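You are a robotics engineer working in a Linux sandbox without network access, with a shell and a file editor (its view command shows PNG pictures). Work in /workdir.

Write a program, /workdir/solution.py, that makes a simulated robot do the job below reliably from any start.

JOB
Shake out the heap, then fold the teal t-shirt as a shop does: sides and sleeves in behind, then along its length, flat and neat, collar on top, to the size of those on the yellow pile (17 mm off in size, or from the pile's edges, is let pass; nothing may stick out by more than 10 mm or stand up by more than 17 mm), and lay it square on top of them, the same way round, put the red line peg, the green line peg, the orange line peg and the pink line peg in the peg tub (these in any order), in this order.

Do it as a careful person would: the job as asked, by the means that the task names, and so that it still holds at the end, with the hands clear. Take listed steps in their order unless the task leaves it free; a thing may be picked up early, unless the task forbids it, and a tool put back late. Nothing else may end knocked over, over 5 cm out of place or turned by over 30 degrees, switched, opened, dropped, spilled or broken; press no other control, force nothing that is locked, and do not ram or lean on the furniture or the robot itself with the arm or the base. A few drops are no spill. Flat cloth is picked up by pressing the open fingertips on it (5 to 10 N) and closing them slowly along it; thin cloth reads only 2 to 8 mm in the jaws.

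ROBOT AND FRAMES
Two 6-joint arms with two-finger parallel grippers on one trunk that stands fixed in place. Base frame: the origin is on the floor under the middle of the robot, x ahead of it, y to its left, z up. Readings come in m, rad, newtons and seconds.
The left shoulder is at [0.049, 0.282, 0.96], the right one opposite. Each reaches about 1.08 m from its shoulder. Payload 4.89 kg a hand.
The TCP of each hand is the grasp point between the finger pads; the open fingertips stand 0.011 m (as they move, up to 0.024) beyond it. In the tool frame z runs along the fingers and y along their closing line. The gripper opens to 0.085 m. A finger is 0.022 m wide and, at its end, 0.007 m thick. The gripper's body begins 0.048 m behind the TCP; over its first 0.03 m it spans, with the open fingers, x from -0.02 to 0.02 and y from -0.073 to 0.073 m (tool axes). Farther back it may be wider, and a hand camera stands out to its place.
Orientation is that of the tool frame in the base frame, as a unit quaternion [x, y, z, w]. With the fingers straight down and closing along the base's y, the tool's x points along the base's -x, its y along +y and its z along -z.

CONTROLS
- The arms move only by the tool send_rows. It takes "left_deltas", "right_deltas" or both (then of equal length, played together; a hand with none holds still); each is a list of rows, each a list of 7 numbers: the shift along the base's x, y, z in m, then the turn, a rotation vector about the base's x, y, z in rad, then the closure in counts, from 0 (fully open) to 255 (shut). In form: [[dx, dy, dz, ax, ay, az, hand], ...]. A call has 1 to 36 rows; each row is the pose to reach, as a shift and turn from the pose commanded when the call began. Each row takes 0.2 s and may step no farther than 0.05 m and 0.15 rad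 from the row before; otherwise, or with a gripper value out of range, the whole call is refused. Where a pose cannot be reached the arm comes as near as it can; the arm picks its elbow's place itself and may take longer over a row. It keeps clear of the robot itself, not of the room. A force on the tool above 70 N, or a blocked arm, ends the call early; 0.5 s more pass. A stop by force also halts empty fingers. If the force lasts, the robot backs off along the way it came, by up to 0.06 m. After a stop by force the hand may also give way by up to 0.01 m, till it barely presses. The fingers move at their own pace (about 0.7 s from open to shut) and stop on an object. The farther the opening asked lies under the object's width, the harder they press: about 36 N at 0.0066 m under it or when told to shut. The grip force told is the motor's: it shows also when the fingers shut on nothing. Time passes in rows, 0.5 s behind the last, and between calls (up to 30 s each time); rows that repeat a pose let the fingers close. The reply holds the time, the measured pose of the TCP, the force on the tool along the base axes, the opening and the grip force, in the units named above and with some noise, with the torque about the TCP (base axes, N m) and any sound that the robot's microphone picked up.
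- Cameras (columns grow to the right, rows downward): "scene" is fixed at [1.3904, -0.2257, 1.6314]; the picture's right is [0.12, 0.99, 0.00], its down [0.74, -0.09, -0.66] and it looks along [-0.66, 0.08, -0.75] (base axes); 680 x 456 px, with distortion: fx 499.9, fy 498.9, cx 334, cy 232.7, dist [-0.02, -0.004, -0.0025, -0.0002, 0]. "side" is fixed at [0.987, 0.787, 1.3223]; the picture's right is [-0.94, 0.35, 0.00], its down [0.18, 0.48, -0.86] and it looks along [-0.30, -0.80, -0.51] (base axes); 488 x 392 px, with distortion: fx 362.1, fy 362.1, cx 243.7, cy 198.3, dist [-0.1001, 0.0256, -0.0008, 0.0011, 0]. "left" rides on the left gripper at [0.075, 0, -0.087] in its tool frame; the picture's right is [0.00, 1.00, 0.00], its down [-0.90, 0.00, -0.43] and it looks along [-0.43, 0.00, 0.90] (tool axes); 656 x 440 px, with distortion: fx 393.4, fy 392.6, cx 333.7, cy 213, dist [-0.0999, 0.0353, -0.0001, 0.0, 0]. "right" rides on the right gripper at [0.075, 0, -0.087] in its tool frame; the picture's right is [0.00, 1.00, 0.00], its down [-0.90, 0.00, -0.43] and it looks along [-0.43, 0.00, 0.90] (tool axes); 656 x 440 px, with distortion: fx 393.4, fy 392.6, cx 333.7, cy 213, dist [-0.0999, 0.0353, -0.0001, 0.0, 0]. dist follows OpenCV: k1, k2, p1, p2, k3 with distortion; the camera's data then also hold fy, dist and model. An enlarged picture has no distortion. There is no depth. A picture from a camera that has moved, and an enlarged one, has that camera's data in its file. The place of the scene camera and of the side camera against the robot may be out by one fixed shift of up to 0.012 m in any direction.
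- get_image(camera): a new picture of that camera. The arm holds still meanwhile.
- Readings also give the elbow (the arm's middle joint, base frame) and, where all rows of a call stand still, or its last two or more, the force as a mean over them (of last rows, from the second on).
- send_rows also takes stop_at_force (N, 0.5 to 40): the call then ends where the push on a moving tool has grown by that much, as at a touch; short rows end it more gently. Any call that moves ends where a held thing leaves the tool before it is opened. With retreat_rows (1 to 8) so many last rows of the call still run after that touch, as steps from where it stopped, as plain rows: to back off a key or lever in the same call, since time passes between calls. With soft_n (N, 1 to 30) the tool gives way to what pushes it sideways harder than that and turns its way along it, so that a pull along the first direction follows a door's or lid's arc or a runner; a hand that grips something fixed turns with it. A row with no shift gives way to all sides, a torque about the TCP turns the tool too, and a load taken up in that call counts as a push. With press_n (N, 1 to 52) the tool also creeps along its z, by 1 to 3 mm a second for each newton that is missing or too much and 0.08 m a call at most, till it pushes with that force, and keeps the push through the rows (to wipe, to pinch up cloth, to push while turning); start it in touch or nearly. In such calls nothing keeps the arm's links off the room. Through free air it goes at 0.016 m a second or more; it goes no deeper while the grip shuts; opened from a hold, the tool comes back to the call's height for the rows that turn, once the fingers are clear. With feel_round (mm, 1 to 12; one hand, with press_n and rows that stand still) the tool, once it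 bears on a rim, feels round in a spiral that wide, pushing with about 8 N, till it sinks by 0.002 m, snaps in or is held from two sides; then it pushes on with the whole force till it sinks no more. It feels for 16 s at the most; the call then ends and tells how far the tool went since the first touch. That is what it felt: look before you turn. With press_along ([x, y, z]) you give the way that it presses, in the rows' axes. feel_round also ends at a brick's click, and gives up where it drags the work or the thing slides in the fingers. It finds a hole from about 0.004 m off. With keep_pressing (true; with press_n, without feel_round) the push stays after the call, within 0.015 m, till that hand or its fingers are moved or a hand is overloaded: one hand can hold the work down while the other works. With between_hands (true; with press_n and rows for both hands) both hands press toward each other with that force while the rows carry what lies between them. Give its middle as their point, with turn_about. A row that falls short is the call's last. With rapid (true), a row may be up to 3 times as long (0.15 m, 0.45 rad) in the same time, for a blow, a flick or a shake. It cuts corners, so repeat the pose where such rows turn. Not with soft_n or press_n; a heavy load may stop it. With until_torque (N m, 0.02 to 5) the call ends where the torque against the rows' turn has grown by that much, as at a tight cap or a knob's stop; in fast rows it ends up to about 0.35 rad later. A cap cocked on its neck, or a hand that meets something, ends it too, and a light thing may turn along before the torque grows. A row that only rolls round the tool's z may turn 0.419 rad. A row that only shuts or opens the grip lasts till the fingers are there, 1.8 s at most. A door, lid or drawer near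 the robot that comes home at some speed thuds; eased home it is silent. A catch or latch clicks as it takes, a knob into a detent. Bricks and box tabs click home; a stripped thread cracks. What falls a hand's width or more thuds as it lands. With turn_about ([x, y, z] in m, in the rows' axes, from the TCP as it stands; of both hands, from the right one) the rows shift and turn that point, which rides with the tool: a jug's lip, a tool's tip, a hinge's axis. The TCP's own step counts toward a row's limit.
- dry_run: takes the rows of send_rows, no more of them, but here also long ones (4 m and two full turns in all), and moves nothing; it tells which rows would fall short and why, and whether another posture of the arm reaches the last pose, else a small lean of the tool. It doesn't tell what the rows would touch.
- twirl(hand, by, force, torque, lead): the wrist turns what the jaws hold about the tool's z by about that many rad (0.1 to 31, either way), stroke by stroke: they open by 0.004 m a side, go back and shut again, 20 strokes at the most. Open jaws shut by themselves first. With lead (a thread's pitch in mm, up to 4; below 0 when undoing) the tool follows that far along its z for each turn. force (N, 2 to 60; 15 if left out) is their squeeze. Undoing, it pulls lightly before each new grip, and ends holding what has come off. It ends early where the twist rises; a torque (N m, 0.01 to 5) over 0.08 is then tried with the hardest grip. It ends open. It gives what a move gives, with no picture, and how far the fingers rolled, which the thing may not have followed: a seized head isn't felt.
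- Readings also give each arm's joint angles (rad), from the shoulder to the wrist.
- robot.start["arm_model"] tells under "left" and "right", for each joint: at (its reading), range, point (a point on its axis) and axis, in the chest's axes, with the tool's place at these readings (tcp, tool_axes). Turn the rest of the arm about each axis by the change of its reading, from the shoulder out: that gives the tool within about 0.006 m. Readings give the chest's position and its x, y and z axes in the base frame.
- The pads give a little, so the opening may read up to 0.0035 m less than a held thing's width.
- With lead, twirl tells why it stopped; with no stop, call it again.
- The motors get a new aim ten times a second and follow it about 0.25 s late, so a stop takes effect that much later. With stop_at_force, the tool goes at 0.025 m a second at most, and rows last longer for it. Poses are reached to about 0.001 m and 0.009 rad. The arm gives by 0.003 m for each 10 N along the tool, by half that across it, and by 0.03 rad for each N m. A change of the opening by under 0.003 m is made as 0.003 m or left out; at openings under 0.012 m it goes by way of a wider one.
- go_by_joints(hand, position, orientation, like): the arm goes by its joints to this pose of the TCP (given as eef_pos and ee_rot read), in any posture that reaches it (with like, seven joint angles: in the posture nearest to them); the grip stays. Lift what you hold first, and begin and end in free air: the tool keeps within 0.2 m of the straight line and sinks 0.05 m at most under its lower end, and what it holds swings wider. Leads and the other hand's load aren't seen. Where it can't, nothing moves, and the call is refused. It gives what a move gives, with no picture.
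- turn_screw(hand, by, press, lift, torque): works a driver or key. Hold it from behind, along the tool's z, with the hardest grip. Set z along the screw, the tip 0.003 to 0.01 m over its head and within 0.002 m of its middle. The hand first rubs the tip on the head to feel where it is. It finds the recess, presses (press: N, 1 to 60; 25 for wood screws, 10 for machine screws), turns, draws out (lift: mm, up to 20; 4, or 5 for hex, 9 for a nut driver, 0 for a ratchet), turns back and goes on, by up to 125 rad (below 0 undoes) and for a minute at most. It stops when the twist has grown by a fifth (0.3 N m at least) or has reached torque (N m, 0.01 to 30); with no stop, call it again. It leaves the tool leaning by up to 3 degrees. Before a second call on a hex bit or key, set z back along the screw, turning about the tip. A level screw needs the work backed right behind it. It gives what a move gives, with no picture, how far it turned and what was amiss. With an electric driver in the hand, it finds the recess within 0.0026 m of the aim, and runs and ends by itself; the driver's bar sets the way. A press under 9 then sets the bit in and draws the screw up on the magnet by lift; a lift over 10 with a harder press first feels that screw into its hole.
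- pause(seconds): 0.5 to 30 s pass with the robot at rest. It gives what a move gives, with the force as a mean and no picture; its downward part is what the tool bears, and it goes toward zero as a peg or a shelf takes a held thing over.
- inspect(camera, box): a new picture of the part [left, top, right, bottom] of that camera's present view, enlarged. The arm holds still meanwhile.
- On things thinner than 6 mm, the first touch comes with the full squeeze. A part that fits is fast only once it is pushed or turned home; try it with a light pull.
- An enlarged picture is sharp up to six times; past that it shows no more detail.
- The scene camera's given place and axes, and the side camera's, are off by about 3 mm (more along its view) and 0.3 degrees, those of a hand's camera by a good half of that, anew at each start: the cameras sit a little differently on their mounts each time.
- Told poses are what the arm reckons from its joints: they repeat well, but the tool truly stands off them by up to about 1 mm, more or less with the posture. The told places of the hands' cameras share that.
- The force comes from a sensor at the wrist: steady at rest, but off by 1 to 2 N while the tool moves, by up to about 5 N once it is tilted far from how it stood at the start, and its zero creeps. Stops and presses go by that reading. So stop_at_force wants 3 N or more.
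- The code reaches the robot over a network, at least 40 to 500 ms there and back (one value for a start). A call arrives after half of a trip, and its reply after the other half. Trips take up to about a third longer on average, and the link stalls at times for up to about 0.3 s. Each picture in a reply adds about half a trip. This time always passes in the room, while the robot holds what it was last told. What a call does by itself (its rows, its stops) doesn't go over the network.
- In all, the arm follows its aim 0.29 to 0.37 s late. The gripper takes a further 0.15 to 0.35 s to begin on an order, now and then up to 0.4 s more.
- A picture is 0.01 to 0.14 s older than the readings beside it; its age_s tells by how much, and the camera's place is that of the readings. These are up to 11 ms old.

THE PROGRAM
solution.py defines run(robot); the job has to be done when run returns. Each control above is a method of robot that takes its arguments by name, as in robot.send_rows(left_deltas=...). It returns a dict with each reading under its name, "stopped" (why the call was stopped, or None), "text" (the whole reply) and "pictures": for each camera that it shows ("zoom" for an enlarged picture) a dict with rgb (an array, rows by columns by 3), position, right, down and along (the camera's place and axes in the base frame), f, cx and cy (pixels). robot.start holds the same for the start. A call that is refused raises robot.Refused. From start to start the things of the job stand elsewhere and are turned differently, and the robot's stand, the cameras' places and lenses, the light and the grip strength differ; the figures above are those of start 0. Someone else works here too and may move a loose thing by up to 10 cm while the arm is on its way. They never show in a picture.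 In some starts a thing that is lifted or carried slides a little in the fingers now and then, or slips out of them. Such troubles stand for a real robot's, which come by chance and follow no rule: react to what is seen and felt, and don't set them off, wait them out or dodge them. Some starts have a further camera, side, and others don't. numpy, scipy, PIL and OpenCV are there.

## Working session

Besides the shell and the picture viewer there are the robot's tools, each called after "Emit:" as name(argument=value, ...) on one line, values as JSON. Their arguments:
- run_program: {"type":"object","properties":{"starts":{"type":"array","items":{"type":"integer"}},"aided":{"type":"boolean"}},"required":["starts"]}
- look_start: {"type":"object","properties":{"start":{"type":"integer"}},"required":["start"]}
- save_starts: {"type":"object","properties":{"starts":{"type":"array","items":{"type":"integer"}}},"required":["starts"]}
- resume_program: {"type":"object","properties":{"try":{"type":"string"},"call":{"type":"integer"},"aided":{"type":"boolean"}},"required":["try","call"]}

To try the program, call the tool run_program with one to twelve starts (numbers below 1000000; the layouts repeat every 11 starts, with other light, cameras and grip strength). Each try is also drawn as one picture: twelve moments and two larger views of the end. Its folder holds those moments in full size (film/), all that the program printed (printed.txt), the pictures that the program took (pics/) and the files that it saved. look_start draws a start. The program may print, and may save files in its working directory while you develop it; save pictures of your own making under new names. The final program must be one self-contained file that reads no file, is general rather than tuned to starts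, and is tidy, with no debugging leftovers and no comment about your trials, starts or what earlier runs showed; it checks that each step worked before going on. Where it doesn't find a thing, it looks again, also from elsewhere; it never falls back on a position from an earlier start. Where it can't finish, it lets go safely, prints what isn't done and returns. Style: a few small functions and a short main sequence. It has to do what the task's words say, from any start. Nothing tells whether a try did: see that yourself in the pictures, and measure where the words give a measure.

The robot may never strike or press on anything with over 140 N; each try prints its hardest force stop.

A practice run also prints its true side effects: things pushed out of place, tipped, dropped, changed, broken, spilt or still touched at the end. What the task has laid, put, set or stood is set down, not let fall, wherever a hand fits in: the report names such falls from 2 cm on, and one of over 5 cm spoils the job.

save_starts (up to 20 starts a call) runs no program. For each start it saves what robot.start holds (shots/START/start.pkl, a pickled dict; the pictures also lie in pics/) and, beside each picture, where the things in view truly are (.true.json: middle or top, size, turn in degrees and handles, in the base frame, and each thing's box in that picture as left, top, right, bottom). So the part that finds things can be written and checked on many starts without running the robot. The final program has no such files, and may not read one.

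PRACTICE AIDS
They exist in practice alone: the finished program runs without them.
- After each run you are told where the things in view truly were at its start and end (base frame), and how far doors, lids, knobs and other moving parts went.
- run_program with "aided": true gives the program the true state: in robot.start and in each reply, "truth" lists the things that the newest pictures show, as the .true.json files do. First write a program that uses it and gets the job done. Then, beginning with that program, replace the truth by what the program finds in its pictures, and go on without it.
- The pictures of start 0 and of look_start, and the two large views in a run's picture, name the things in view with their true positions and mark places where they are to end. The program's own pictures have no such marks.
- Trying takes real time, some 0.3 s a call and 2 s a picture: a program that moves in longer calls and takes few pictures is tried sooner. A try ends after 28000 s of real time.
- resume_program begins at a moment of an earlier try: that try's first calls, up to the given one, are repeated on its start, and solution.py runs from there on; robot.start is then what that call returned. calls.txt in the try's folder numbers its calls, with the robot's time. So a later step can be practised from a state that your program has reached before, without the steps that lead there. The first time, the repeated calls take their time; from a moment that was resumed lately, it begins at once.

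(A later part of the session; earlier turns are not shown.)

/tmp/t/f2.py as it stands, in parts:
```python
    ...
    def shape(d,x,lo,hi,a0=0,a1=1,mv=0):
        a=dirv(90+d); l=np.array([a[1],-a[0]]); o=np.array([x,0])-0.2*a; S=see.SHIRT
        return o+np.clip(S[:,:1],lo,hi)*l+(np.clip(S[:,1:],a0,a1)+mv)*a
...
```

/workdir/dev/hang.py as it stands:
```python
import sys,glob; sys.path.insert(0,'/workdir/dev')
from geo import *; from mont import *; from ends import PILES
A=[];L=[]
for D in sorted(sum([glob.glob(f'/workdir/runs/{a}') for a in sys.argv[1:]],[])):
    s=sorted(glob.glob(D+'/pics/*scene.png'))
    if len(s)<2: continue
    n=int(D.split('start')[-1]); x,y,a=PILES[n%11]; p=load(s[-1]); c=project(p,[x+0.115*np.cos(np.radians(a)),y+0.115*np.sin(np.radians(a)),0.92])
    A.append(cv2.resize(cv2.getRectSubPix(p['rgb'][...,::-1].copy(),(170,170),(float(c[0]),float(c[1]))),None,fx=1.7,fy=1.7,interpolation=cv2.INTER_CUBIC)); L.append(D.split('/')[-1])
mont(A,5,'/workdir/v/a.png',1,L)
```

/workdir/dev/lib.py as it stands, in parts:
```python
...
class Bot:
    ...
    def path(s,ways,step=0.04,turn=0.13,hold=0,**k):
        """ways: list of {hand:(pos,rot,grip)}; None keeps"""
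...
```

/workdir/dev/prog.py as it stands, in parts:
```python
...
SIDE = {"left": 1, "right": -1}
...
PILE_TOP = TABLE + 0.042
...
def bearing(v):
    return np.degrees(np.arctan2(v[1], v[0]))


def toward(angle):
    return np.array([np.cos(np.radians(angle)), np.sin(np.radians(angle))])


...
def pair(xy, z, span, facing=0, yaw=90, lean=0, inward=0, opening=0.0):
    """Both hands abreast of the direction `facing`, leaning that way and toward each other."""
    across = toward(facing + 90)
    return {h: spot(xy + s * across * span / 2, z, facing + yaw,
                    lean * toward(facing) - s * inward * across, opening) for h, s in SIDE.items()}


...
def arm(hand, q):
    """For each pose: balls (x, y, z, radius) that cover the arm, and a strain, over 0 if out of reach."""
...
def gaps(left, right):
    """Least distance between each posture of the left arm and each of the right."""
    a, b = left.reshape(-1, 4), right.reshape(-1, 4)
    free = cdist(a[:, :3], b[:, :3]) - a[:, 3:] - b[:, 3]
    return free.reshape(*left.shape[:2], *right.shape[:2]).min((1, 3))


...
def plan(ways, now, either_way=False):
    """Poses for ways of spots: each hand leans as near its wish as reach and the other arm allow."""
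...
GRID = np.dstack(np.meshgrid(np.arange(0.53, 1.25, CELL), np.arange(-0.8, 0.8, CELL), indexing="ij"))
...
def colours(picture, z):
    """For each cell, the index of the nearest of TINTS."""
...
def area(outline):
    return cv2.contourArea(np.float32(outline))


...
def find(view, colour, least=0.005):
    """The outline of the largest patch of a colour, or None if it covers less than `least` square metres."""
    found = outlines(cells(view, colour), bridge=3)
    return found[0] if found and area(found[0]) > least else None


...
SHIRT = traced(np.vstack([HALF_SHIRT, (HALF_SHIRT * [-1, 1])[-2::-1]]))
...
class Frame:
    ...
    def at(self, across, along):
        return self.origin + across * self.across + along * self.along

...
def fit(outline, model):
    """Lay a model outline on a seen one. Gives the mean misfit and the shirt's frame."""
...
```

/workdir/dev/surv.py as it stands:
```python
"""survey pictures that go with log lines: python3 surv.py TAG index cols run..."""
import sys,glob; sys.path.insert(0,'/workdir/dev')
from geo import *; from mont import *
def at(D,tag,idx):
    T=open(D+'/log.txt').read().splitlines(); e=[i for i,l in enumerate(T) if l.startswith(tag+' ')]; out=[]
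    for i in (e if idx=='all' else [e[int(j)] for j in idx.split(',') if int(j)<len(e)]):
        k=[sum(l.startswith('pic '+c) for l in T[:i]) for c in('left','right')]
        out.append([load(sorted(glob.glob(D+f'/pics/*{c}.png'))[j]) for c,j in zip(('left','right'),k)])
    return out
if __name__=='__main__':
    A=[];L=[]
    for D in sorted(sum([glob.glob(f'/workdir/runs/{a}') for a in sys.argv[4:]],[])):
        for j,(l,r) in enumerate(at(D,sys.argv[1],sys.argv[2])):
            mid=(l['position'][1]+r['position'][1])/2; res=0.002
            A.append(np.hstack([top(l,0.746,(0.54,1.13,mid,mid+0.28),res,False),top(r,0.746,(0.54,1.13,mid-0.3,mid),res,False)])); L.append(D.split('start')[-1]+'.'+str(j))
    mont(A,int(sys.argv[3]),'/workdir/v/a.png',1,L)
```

Emit:
resume_program(try="013_start690", call=73, aided=true)

```text
start 690: the program ran to its end; ended at 177 s after 18 calls; force stops 0; side effects: none; picture: runs/016_start690/film.png
truly, at the start (base frame, m): teal t-shirt middle [0.993, -0.476, 0.772], its own corners (two of the hem, then the upper outer ends) [[0.992, -0.556, 0.741], [0.989, -0.483, 0.741], [1.095, -0.434, 0.741], [0.912, -0.526, 0.741]], the middle of its top edge [1.021, -0.394, 0.745], 20% lying open; red line peg middle [0.746, 0.395, 0.753], turned 61.0 degrees; tub top [0.905, 0.3, 0.752], turned -90.0 degrees; green line peg middle [0.765, 0.127, 0.748], turned -71.0 degrees; orange line peg middle [0.652, 0.326, 0.748], turned -8.0 degrees; pink line peg middle [0.717, 0.278, 0.756], turned -116.0 degrees; folded yellow t-shirt middle [0.702, -0.345, 0.771], turned -86.0 degrees; folded yellow t-shirt middle [0.709, -0.35, 0.75], turned -88.0 degrees; cream laundry board middle [0.83, 0.3, 0.744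], turned -90.0 degrees; peg tub middle [0.905, 0.3, 0.77], turned -90.0 degrees
truly, at the end (base frame, m): teal t-shirt middle [0.697, -0.341, 0.794], its own corners (two of the hem, then the upper outer ends) [[0.77, -0.276, 0.788], [0.791, -0.461, 0.765], [0.737, -0.307, 0.794], [0.766, -0.349, 0.792]], the middle of its top edge [0.814, -0.329, 0.783], 31% lying open; red line peg middle [0.746, 0.395, 0.753], turned 61.0 degrees; tub top [0.905, 0.3, 0.752], turned -90.0 degrees; green line peg middle [0.603, 0.429, 0.748], turned -88.0 degrees; orange line peg middle [0.652, 0.326, 0.748], turned -8.0 degrees; pink line peg middle [0.717, 0.278, 0.756], turned -116.0 degrees; folded yellow t-shirt middle [0.702, -0.345, 0.771], turned -86.0 degrees; folded yellow t-shirt middle [0.709, -0.35, 0.75], turned -88.0 degrees
```

```bash
cd /workdir; rm -f v/a.png; python3 dev/ends.py 013_start690 014 015 016; mv v/a.png v/b.png; python3 dev/hang.py 013_start690 '01[456]*'; cat > dev/stack.py <<'E'
import cv2,numpy as np,sys
I=[cv2.imread('/workdir/v/%s.png'%n) for n in sys.argv[1:]]; w=max(i.shape[1] for i in I)
cv2.imwrite('/workdir/v/a.png',np.vstack([np.pad(i,((0,0),(0,w-i.shape[1]),(0,0))) for i in I]))
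E
python3 dev/stack.py b a
```

```text
013 690 216x226 far-18 near+15 left+13 right+14 w[166, 178, 205, 216] h[23. 32. 66.] top 36  ['[0.0064, 0.0064]']
014 690 206x229 far-1 near+1 left+14 right+3 w[158, 172, 194, 199] h[23. 29. 66.] top 33 {inset: 0.04, tauty: 0.01, inward: 22, mid: -0.018, from: strip} ['[0.0064, 0.0058]']
015 690 182x227 far-2 near-1 left-5 right-2 w[156, 164, 179, 181] h[29. 35. 57.] top 40 {inset: 0.05, tauty: 0.01, inward: 33, mid: -0.018, from: strip} ['[0.0067, 0.0064]']
016 690 224x229 far+1 near-1 left+19 right+16 w[167, 193, 215, 200] h[21. 29. 32.] top 36 {inset: 0.04, tauty: 0.025, inward: 22, mid: -0.018, from: strip} ['[0.007, 0.0067]']
```

View /workdir/v/a.png

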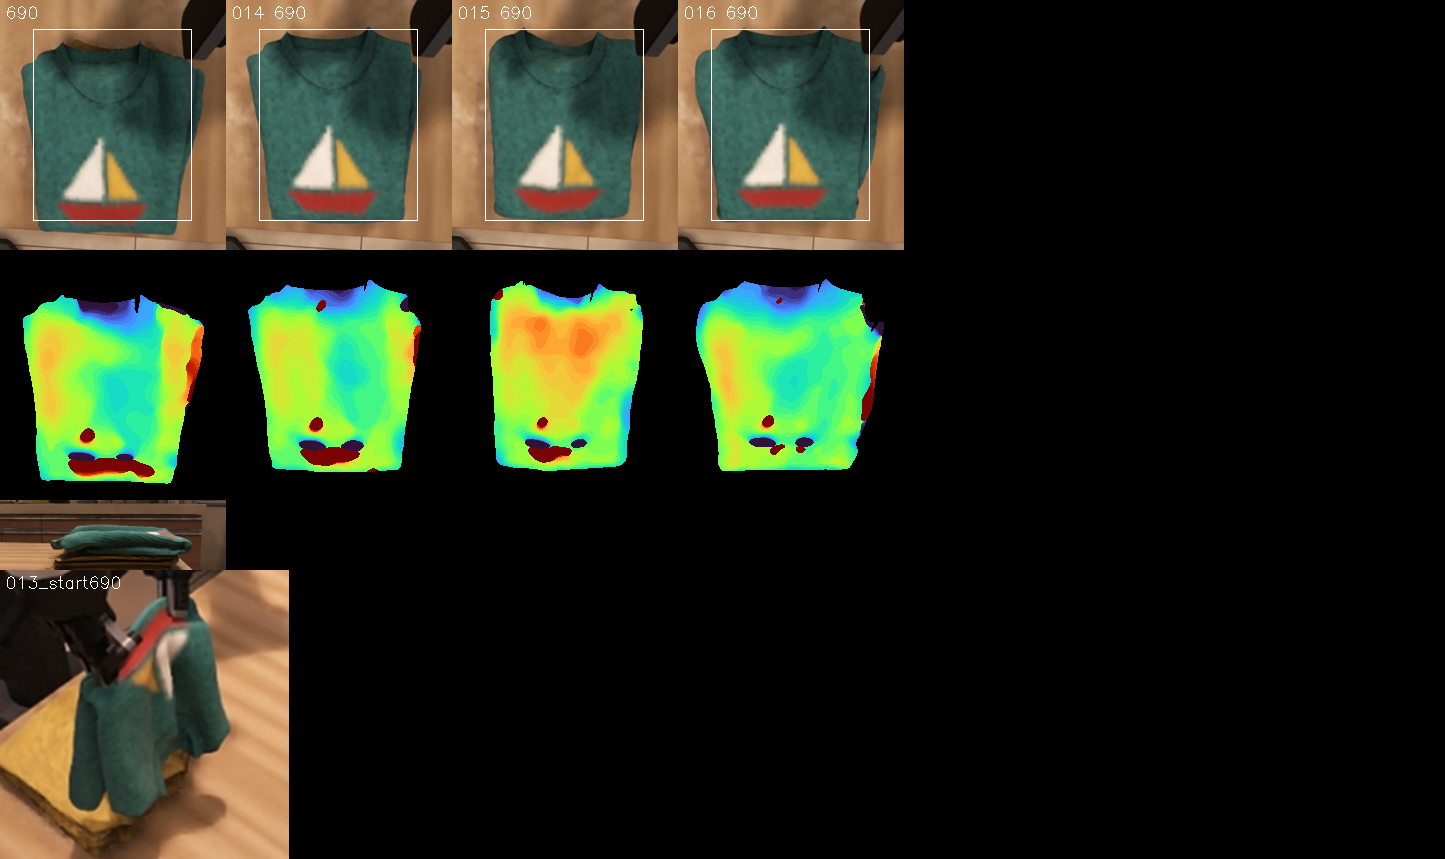

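```bash
cd /workdir; python3 - <<'E'
import glob,re
for d in sorted(glob.glob('runs/013*')):
    T=open(d+'/log.txt').read().splitlines(); i=[k for k,l in enumerate(T) if l.startswith('ROPE')][0]; out=[]
    for l in T[i:i+26]:
        m=re.findall(r'[LR] \[([^\]]*)\] \[[^\]]*\] w=(\S+) F=\[([^\]]*)\]',l)
        if m and abs(float(m[0][0].split()[2])-1.1)<0.01:
            y=[float(a[0].split()[1]) for a in m]; F=[float(a[2].split(',')[1]) for a in m]; out.append('%.3f:%.1f'%(y[0]-y[1],F[1]-F[0]))
    print(d[-3:],*out)
E
tail -n 32 runs/013_start683/log.txt | cut -c1-190 | sed -E 's/F=\[[^]]*\]//g; s/ real=[0-9.]+//'; rm -f v/a.png; python3 dev/surv.py FIT 3,4 3 013_start683; python3 - <<'E'
import sys,glob; sys.path.insert(0,'/workdir/dev')
from geo import *; from mont import *
a=cv2.imread('v/a.png'); b=cv2.resize(cv2.imread(sorted(glob.glob('runs/013_start683/pics/*left.png'))[-1]),(440,a.shape[0])); cv2.imwrite('v/a.png',np.hstack([a[:,:582],b]))
E
```

```text
683 0.386:1.6 0.403:3.7
684 0.358:2.2 0.376:4.6
685 0.396:0.7 0.414:2.3 0.435:4.7
686 0.395:1.5 0.414:3.5
687 0.365:1.3 0.384:3.3 0.404:6.1
688 0.373:0.9 0.392:2.6 0.411:3.4 0.433:-0.4 0.433:-0.2
689 0.388:0.1 0.408:2.2 0.427:5.4
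690 0.383:0.5 0.401:1.4 0.421:2.7 0.440:5.3
691 0.384:1.9 0.402:2.9 0.423:5.5
692 0.384:1.9 0.402:3.4 0.421:5.0
699 0.379:0.9 0.395:3.4 0.416:7.3
700 0.386:1.3 0.406:2.0 0.425:4.6
PLAN 195 {'right': '90/0/0 90/0/0 90/0/0'}
[t=259.5 dt=4.1] L [0.55  0.578 1.138] [ 0. -0. -0.] w=0.0853  R [0.619 0.179 0.775] [91. -0.  0.] w=0.0444  stop=None
[t=262.3 dt=2.8] L [0.55  0.578 1.138] [ 0. -0. -0.] w=0.0853  R [0.619 0.179 0.741] [91. -0.  0.] w=0.0444  stop=stopped in row 4 (right hand): 
[t=264.9 dt=2.6] L [0.55  0.578 1.138] [ 0. -0. -0.] w=0.0853  R [0.621 0.18  0.743] [90. -0.  0.] w=0.0048  stop=None
PINCH 0 0.002 [0.0048]
PLAN 1129 {'right': '180/-11/-11 180/-22/-33 180/-33/-33'}
[t=270.2 dt=5.3] L [0.55  0.578 1.138] [ 0. -0. -0.] w=0.0853  R [0.759 0.239 1.202] [180. -33. -33.] w=0.0041  stop=None
[t=273.6 dt=3.4] L [0.55  0.578 1.138] [ 0. -0. -0.] w=0.0853  R [0.758 0.239 1.202] [180. -32. -33.] w=0.0041  stop=None
PLAN 814 {'right': '180/-33/-22 180/-22/-11 180/0/0'}
[t=278.4 dt=4.8] L [0.55  0.578 1.138] [ 0. -0. -0.] w=0.0853  R [ 0.76  -0.109  0.841] [180.   0.   0.] w=0.0041  stop=None
PLAN 8 {'left': '0/0/0'}
[t=281.2 dt=2.8] L [0.68  0.29  1.067] [-0.  0. -0.] w=0.0853  R [ 0.76  -0.109  0.841] [180.   0.   0.] w=0.0041  stop=None
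pic left [{'name': 'teal t-shirt', 'centre': [0.77, 0.113, 0.768], 'corners': [[0.747, 0.304, 0.764], [0.728, -0.097, 0.825], [0.781, -0.109, 0.847], [0.853, 0.228, 0.779]], 'top_z': 0.86, '
ROPE [0.774 0.306] [0.77151075 0.29324055]
PLAN 3 {'left': '-1/0/0 -1/0/0 -1/0/0'}
[t=284.7 dt=3.5] L [0.772 0.294 0.741] [-2. -0.  0.] w=0.0448  R [ 0.76  -0.109  0.841] [180.   0.   0.] w=0.0041  stop=None
[t=286.7 dt=2.0] L [0.773 0.292 0.743] [-2. -0.  0.] w=0.0048  R [ 0.76  -0.109  0.841] [180.   0.   0.] w=0.0041  stop=None
PINCH 0 0.002 [0.0048]
PLAN 320 {'left': '0/0/0 0/0/0', 'right': '180/0/0 180/0/0'}
[t=289.6 dt=2.9] L [0.68  0.347 1.096] [-0.  0. -0.] w=0.0043  R [ 0.68  -0.067  1.099] [180.  -0.   0.] w=0.0043  stop=None
PLAN 323 {'left': '0/0/0', 'right': '180/0/0'}
[t=290.8 dt=1.2] L [0.68  0.356 1.101] [ 0. -0.  0.] w=0.0048  R [ 0.68  -0.076  1.1  ] [180.  -0.   0.] w=0.0048  stop=None
PLAN 2064 {'left': '18/0/0 18/0/0 18/0/0 18/0/0 18/0/0', 'right': '198/-22/0 198/-22/0 198/-33/0 198/-55/-11 198/-33/-44'}
UNREACH move 0.029
[t=292.5 dt=1.7] L [0.571 0.288 1.076] [11. -0.  0.] w=0.0043  R [ 0.66  -0.115  1.084] [187.  -9.   0.] w=0.0041  stop=None
PLAN 508 {'left': '10/0/0', 'right': '187/11/11'}
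UNREACH move 0.021
[t=295.1 dt=2.6] L [0.571 0.288 1.076] [11.  0. -0.] w=0.0043  R [ 0.66  -0.116  1.087] [187.  11.  11.] w=0.0043  stop=None
PLAN 499 {'left': '10/0/0 10/0/0', 'right': '187/0/-11 187/0/0'}
[t=298.7 dt=3.6] L [0.72 0.27 0.79] [11.  0. -0.] w=0.0043  R [0.719 0.01  0.79 ] [187.   0.   0.] w=0.0041  stop=None
[t=300.8 dt=2.1] L [0.72  0.27  0.794] [11.  0. -0.] w=0.0265  R [0.72  0.009 0.794] [187.   0.   0.] w=0.0260  stop=None
[t=302.0 dt=1.2] L [0.72  0.271 0.836] [11.  0. -0.] w=0.0265  R [0.719 0.01  0.836] [187.  -0.   0.] w=0.0260  stop=None
```

View /workdir/v/a.png

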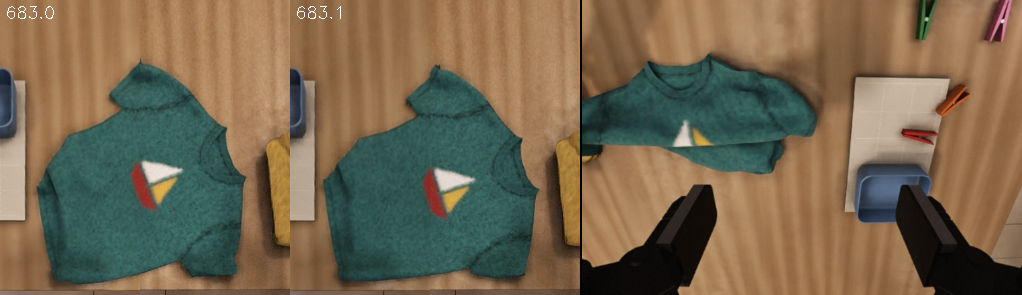

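```bash
cd /tmp/t; cat > f3.py <<'E'
import sys,glob; sys.path.insert(0,'/workdir/dev')
from prog import *; from surv import at
FLAT=SHIRT[(SHIRT[:,0]<0)|(SHIRT[:,1]<0.26)]
for D in sorted(glob.glob('/workdir/runs/013*')):
    out=D[-3:]
    for l,r in at(D,'FIT','1,2,3,4'):
        mid=(l['position'][1]+r['position'][1])/2; v=np.where(GRID[...,1]>mid,colours(l,0.746),colours(r,0.746)); o=find(v,'teal'); e,F=fit(o,FLAT)
        out+=' | %.1f az%d hem %s area %d'%(e*1e3,bearing(F.along),[round(F.points[abs(F.points[:,0]-u)<0.004,1].max()*1e3) for u in(-0.08,0)],area(o)*1e4)
    print(out)
E
python3 f3.py; cat > r0.py <<'E'
import sys; sys.path.insert(0,'/workdir/dev')
from prog import *; from ends import PILES; import prog
prog.logplan=lambda *a:None
def test(pile,collar,span=0.07,inward=33,lay=((0.115,0.215,20),(0.1,0.195,25),(0.005,0.125,35),(-0.066,0.05,45),(-0.089,0.015,45))):
    W=[pair(pile+on*toward(collar),PILE_TOP+z,span,collar,lean=l,inward=inward) for on,z,l in lay]
    now={h:np.r_[W[0][h][:3],collar+90,0,0,0] for h in SIDE}; P=plan(W,now)
    return [round(arm('left',p['left'])[1][0]*1e3) for p in P],[tuple(int(v) for v in p['left'][4:6]) for p in P],[round(gaps(*[arm(h,p[h])[0] for h in SIDE])[0,0]*1e3) for p in P]
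for k,(x,y,a) in PILES.items(): print(k,*test(np.array([x,y]),a))
for d in((0,0.04),(-0.02,0.04),(0,0.07),(0,0.1),(-0.02,0.1)): print(d,*test(np.array([.718,-.517])+d,-5))
E
python3 r0.py
```

```text
683 | 6.8 az60 hem [411, 326] area 1044 | 5.7 az110 hem [417, 398] area 1255 | 6.0 az111 hem [424, 410] area 1277 | 8.0 az108 hem [426, 416] area 1268
684 | 9.7 az55 hem [366, 296] area 950 | 6.1 az112 hem [403, 394] area 1244 | 4.7 az109 hem [415, 415] area 1316
685 | 9.2 az57 hem [395, 308] area 943 | 4.8 az105 hem [422, 417] area 1385
686 | 7.6 az59 hem [411, 334] area 1024 | 5.0 az109 hem [424, 417] area 1311
687 | 7.4 az61 hem [393, 314] area 1003 | 5.2 az107 hem [417, 392] area 1324
688
689 | 7.4 az59 hem [402, 324] area 1019 | 4.2 az106 hem [421, 416] area 1373
690 | 8.5 az62 hem [402, 326] area 1007 | 3.7 az106 hem [425, 414] area 1357
691 | 9.1 az60 hem [408, 325] area 986 | 4.5 az107 hem [423, 392] area 1276 | 5.7 az108 hem [425, 401] area 1294 | 6.0 az110 hem [434, 419] area 1311
692 | 8.7 az62 hem [396, 321] area 982 | 3.8 az108 hem [415, 416] area 1329
699 | 7.6 az63 hem [422, 330] area 1032 | 6.3 az109 hem [415, 410] area 1294 | 5.9 az112 hem [421, 414] area 1326
700 | 6.7 az62 hem [401, 322] area 1015 | 3.8 az109 hem [419, 409] area 1307
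0 [105, 91, 26, -6, -15] [(-55, -44), (-66, -44), (-55, -44), (-55, -33), (-55, -33)] [93, 109, 101, 71, 71]
1 [-6, -55, -167, -93, -58] [(-11, -33), (-22, -33), (-33, -33), (-44, -33), (-44, -33)] [47, 69, 69, 69, 69]
2 [0, -17, -132, -93, -58] [(-33, -33), (-33, -33), (-44, -33), (-44, -33), (-44, -33)] [56, 71, 71, 69, 69]
3 [-18, -15, -132, -93, -58] [(-44, -22), (-33, -33), (-44, -33), (-44, -33), (-44, -33)] [40, 71, 71, 69, 69]
4 [-12, -89, -184, -93, -58] [(-11, -22), (-22, -33), (-33, -33), (-44, -33), (-44, -33)] [42, 69, 69, 69, 69]
5 [-26, -81, -184, -93, -58] [(-11, -33), (-22, -33), (-33, -33), (-44, -33), (-44, -33)] [47, 69, 69, 69, 69]
6 [-2, -7, -46, -76, -58] [(-44, -55), (-44, -44), (-44, -33), (-44, -33), (-44, -33)] [110, 101, 71, 69, 69]
7 [-8, -7, -68, -93, -58] [(-44, -44), (-44, -33), (-44, -33), (-44, -33), (-44, -33)] [88, 76, 71, 69, 69]
8 [-11, -25, -108, -93, -58] [(-33, -33), (-33, -33), (-44, -33), (-44, -33), (-44, -33)] [56, 71, 71, 69, 69]
9 [-32, -58, -109, -93, -58] [(-11, -33), (-22, -33), (-33, -33), (-44, -33), (-44, -33)] [47, 69, 69, 69, 69]
10 [-5, -9, -62, -93, -58] [(-55, -44), (-44, -44), (-44, -33), (-44, -33), (-44, -33)] [93, 101, 71, 69, 69]
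(0, 0.04) [72, 61, 0, -41, -40] [(-66, -44), (-66, -44), (-55, -33), (-55, -33), (-55, -33)] [99, 109, 76, 71, 71]
(-0.02, 0.04) [59, 47, -12, -51, -40] [(-66, -44), (-66, -44), (-55, -33), (-55, -33), (-55, -33)] [99, 109, 76, 71, 71]
(0, 0.07) [50, 38, -25, -66, -40] [(-66, -44), (-66, -44), (-55, -33), (-55, -33), (-55, -33)] [99, 109, 76, 71, 71]
(0, 0.1) [28, 16, -49, -75, -40] [(-66, -44), (-66, -44), (-55, -33), (-55, -33), (-55, -33)] [99, 109, 76, 71, 71]
(-0.02, 0.1) [14, 2, -61, -75, -40] [(-66, -44), (-66, -44), (-55, -33), (-55, -33), (-55, -33)] [99, 109, 76, 71, 71]
```

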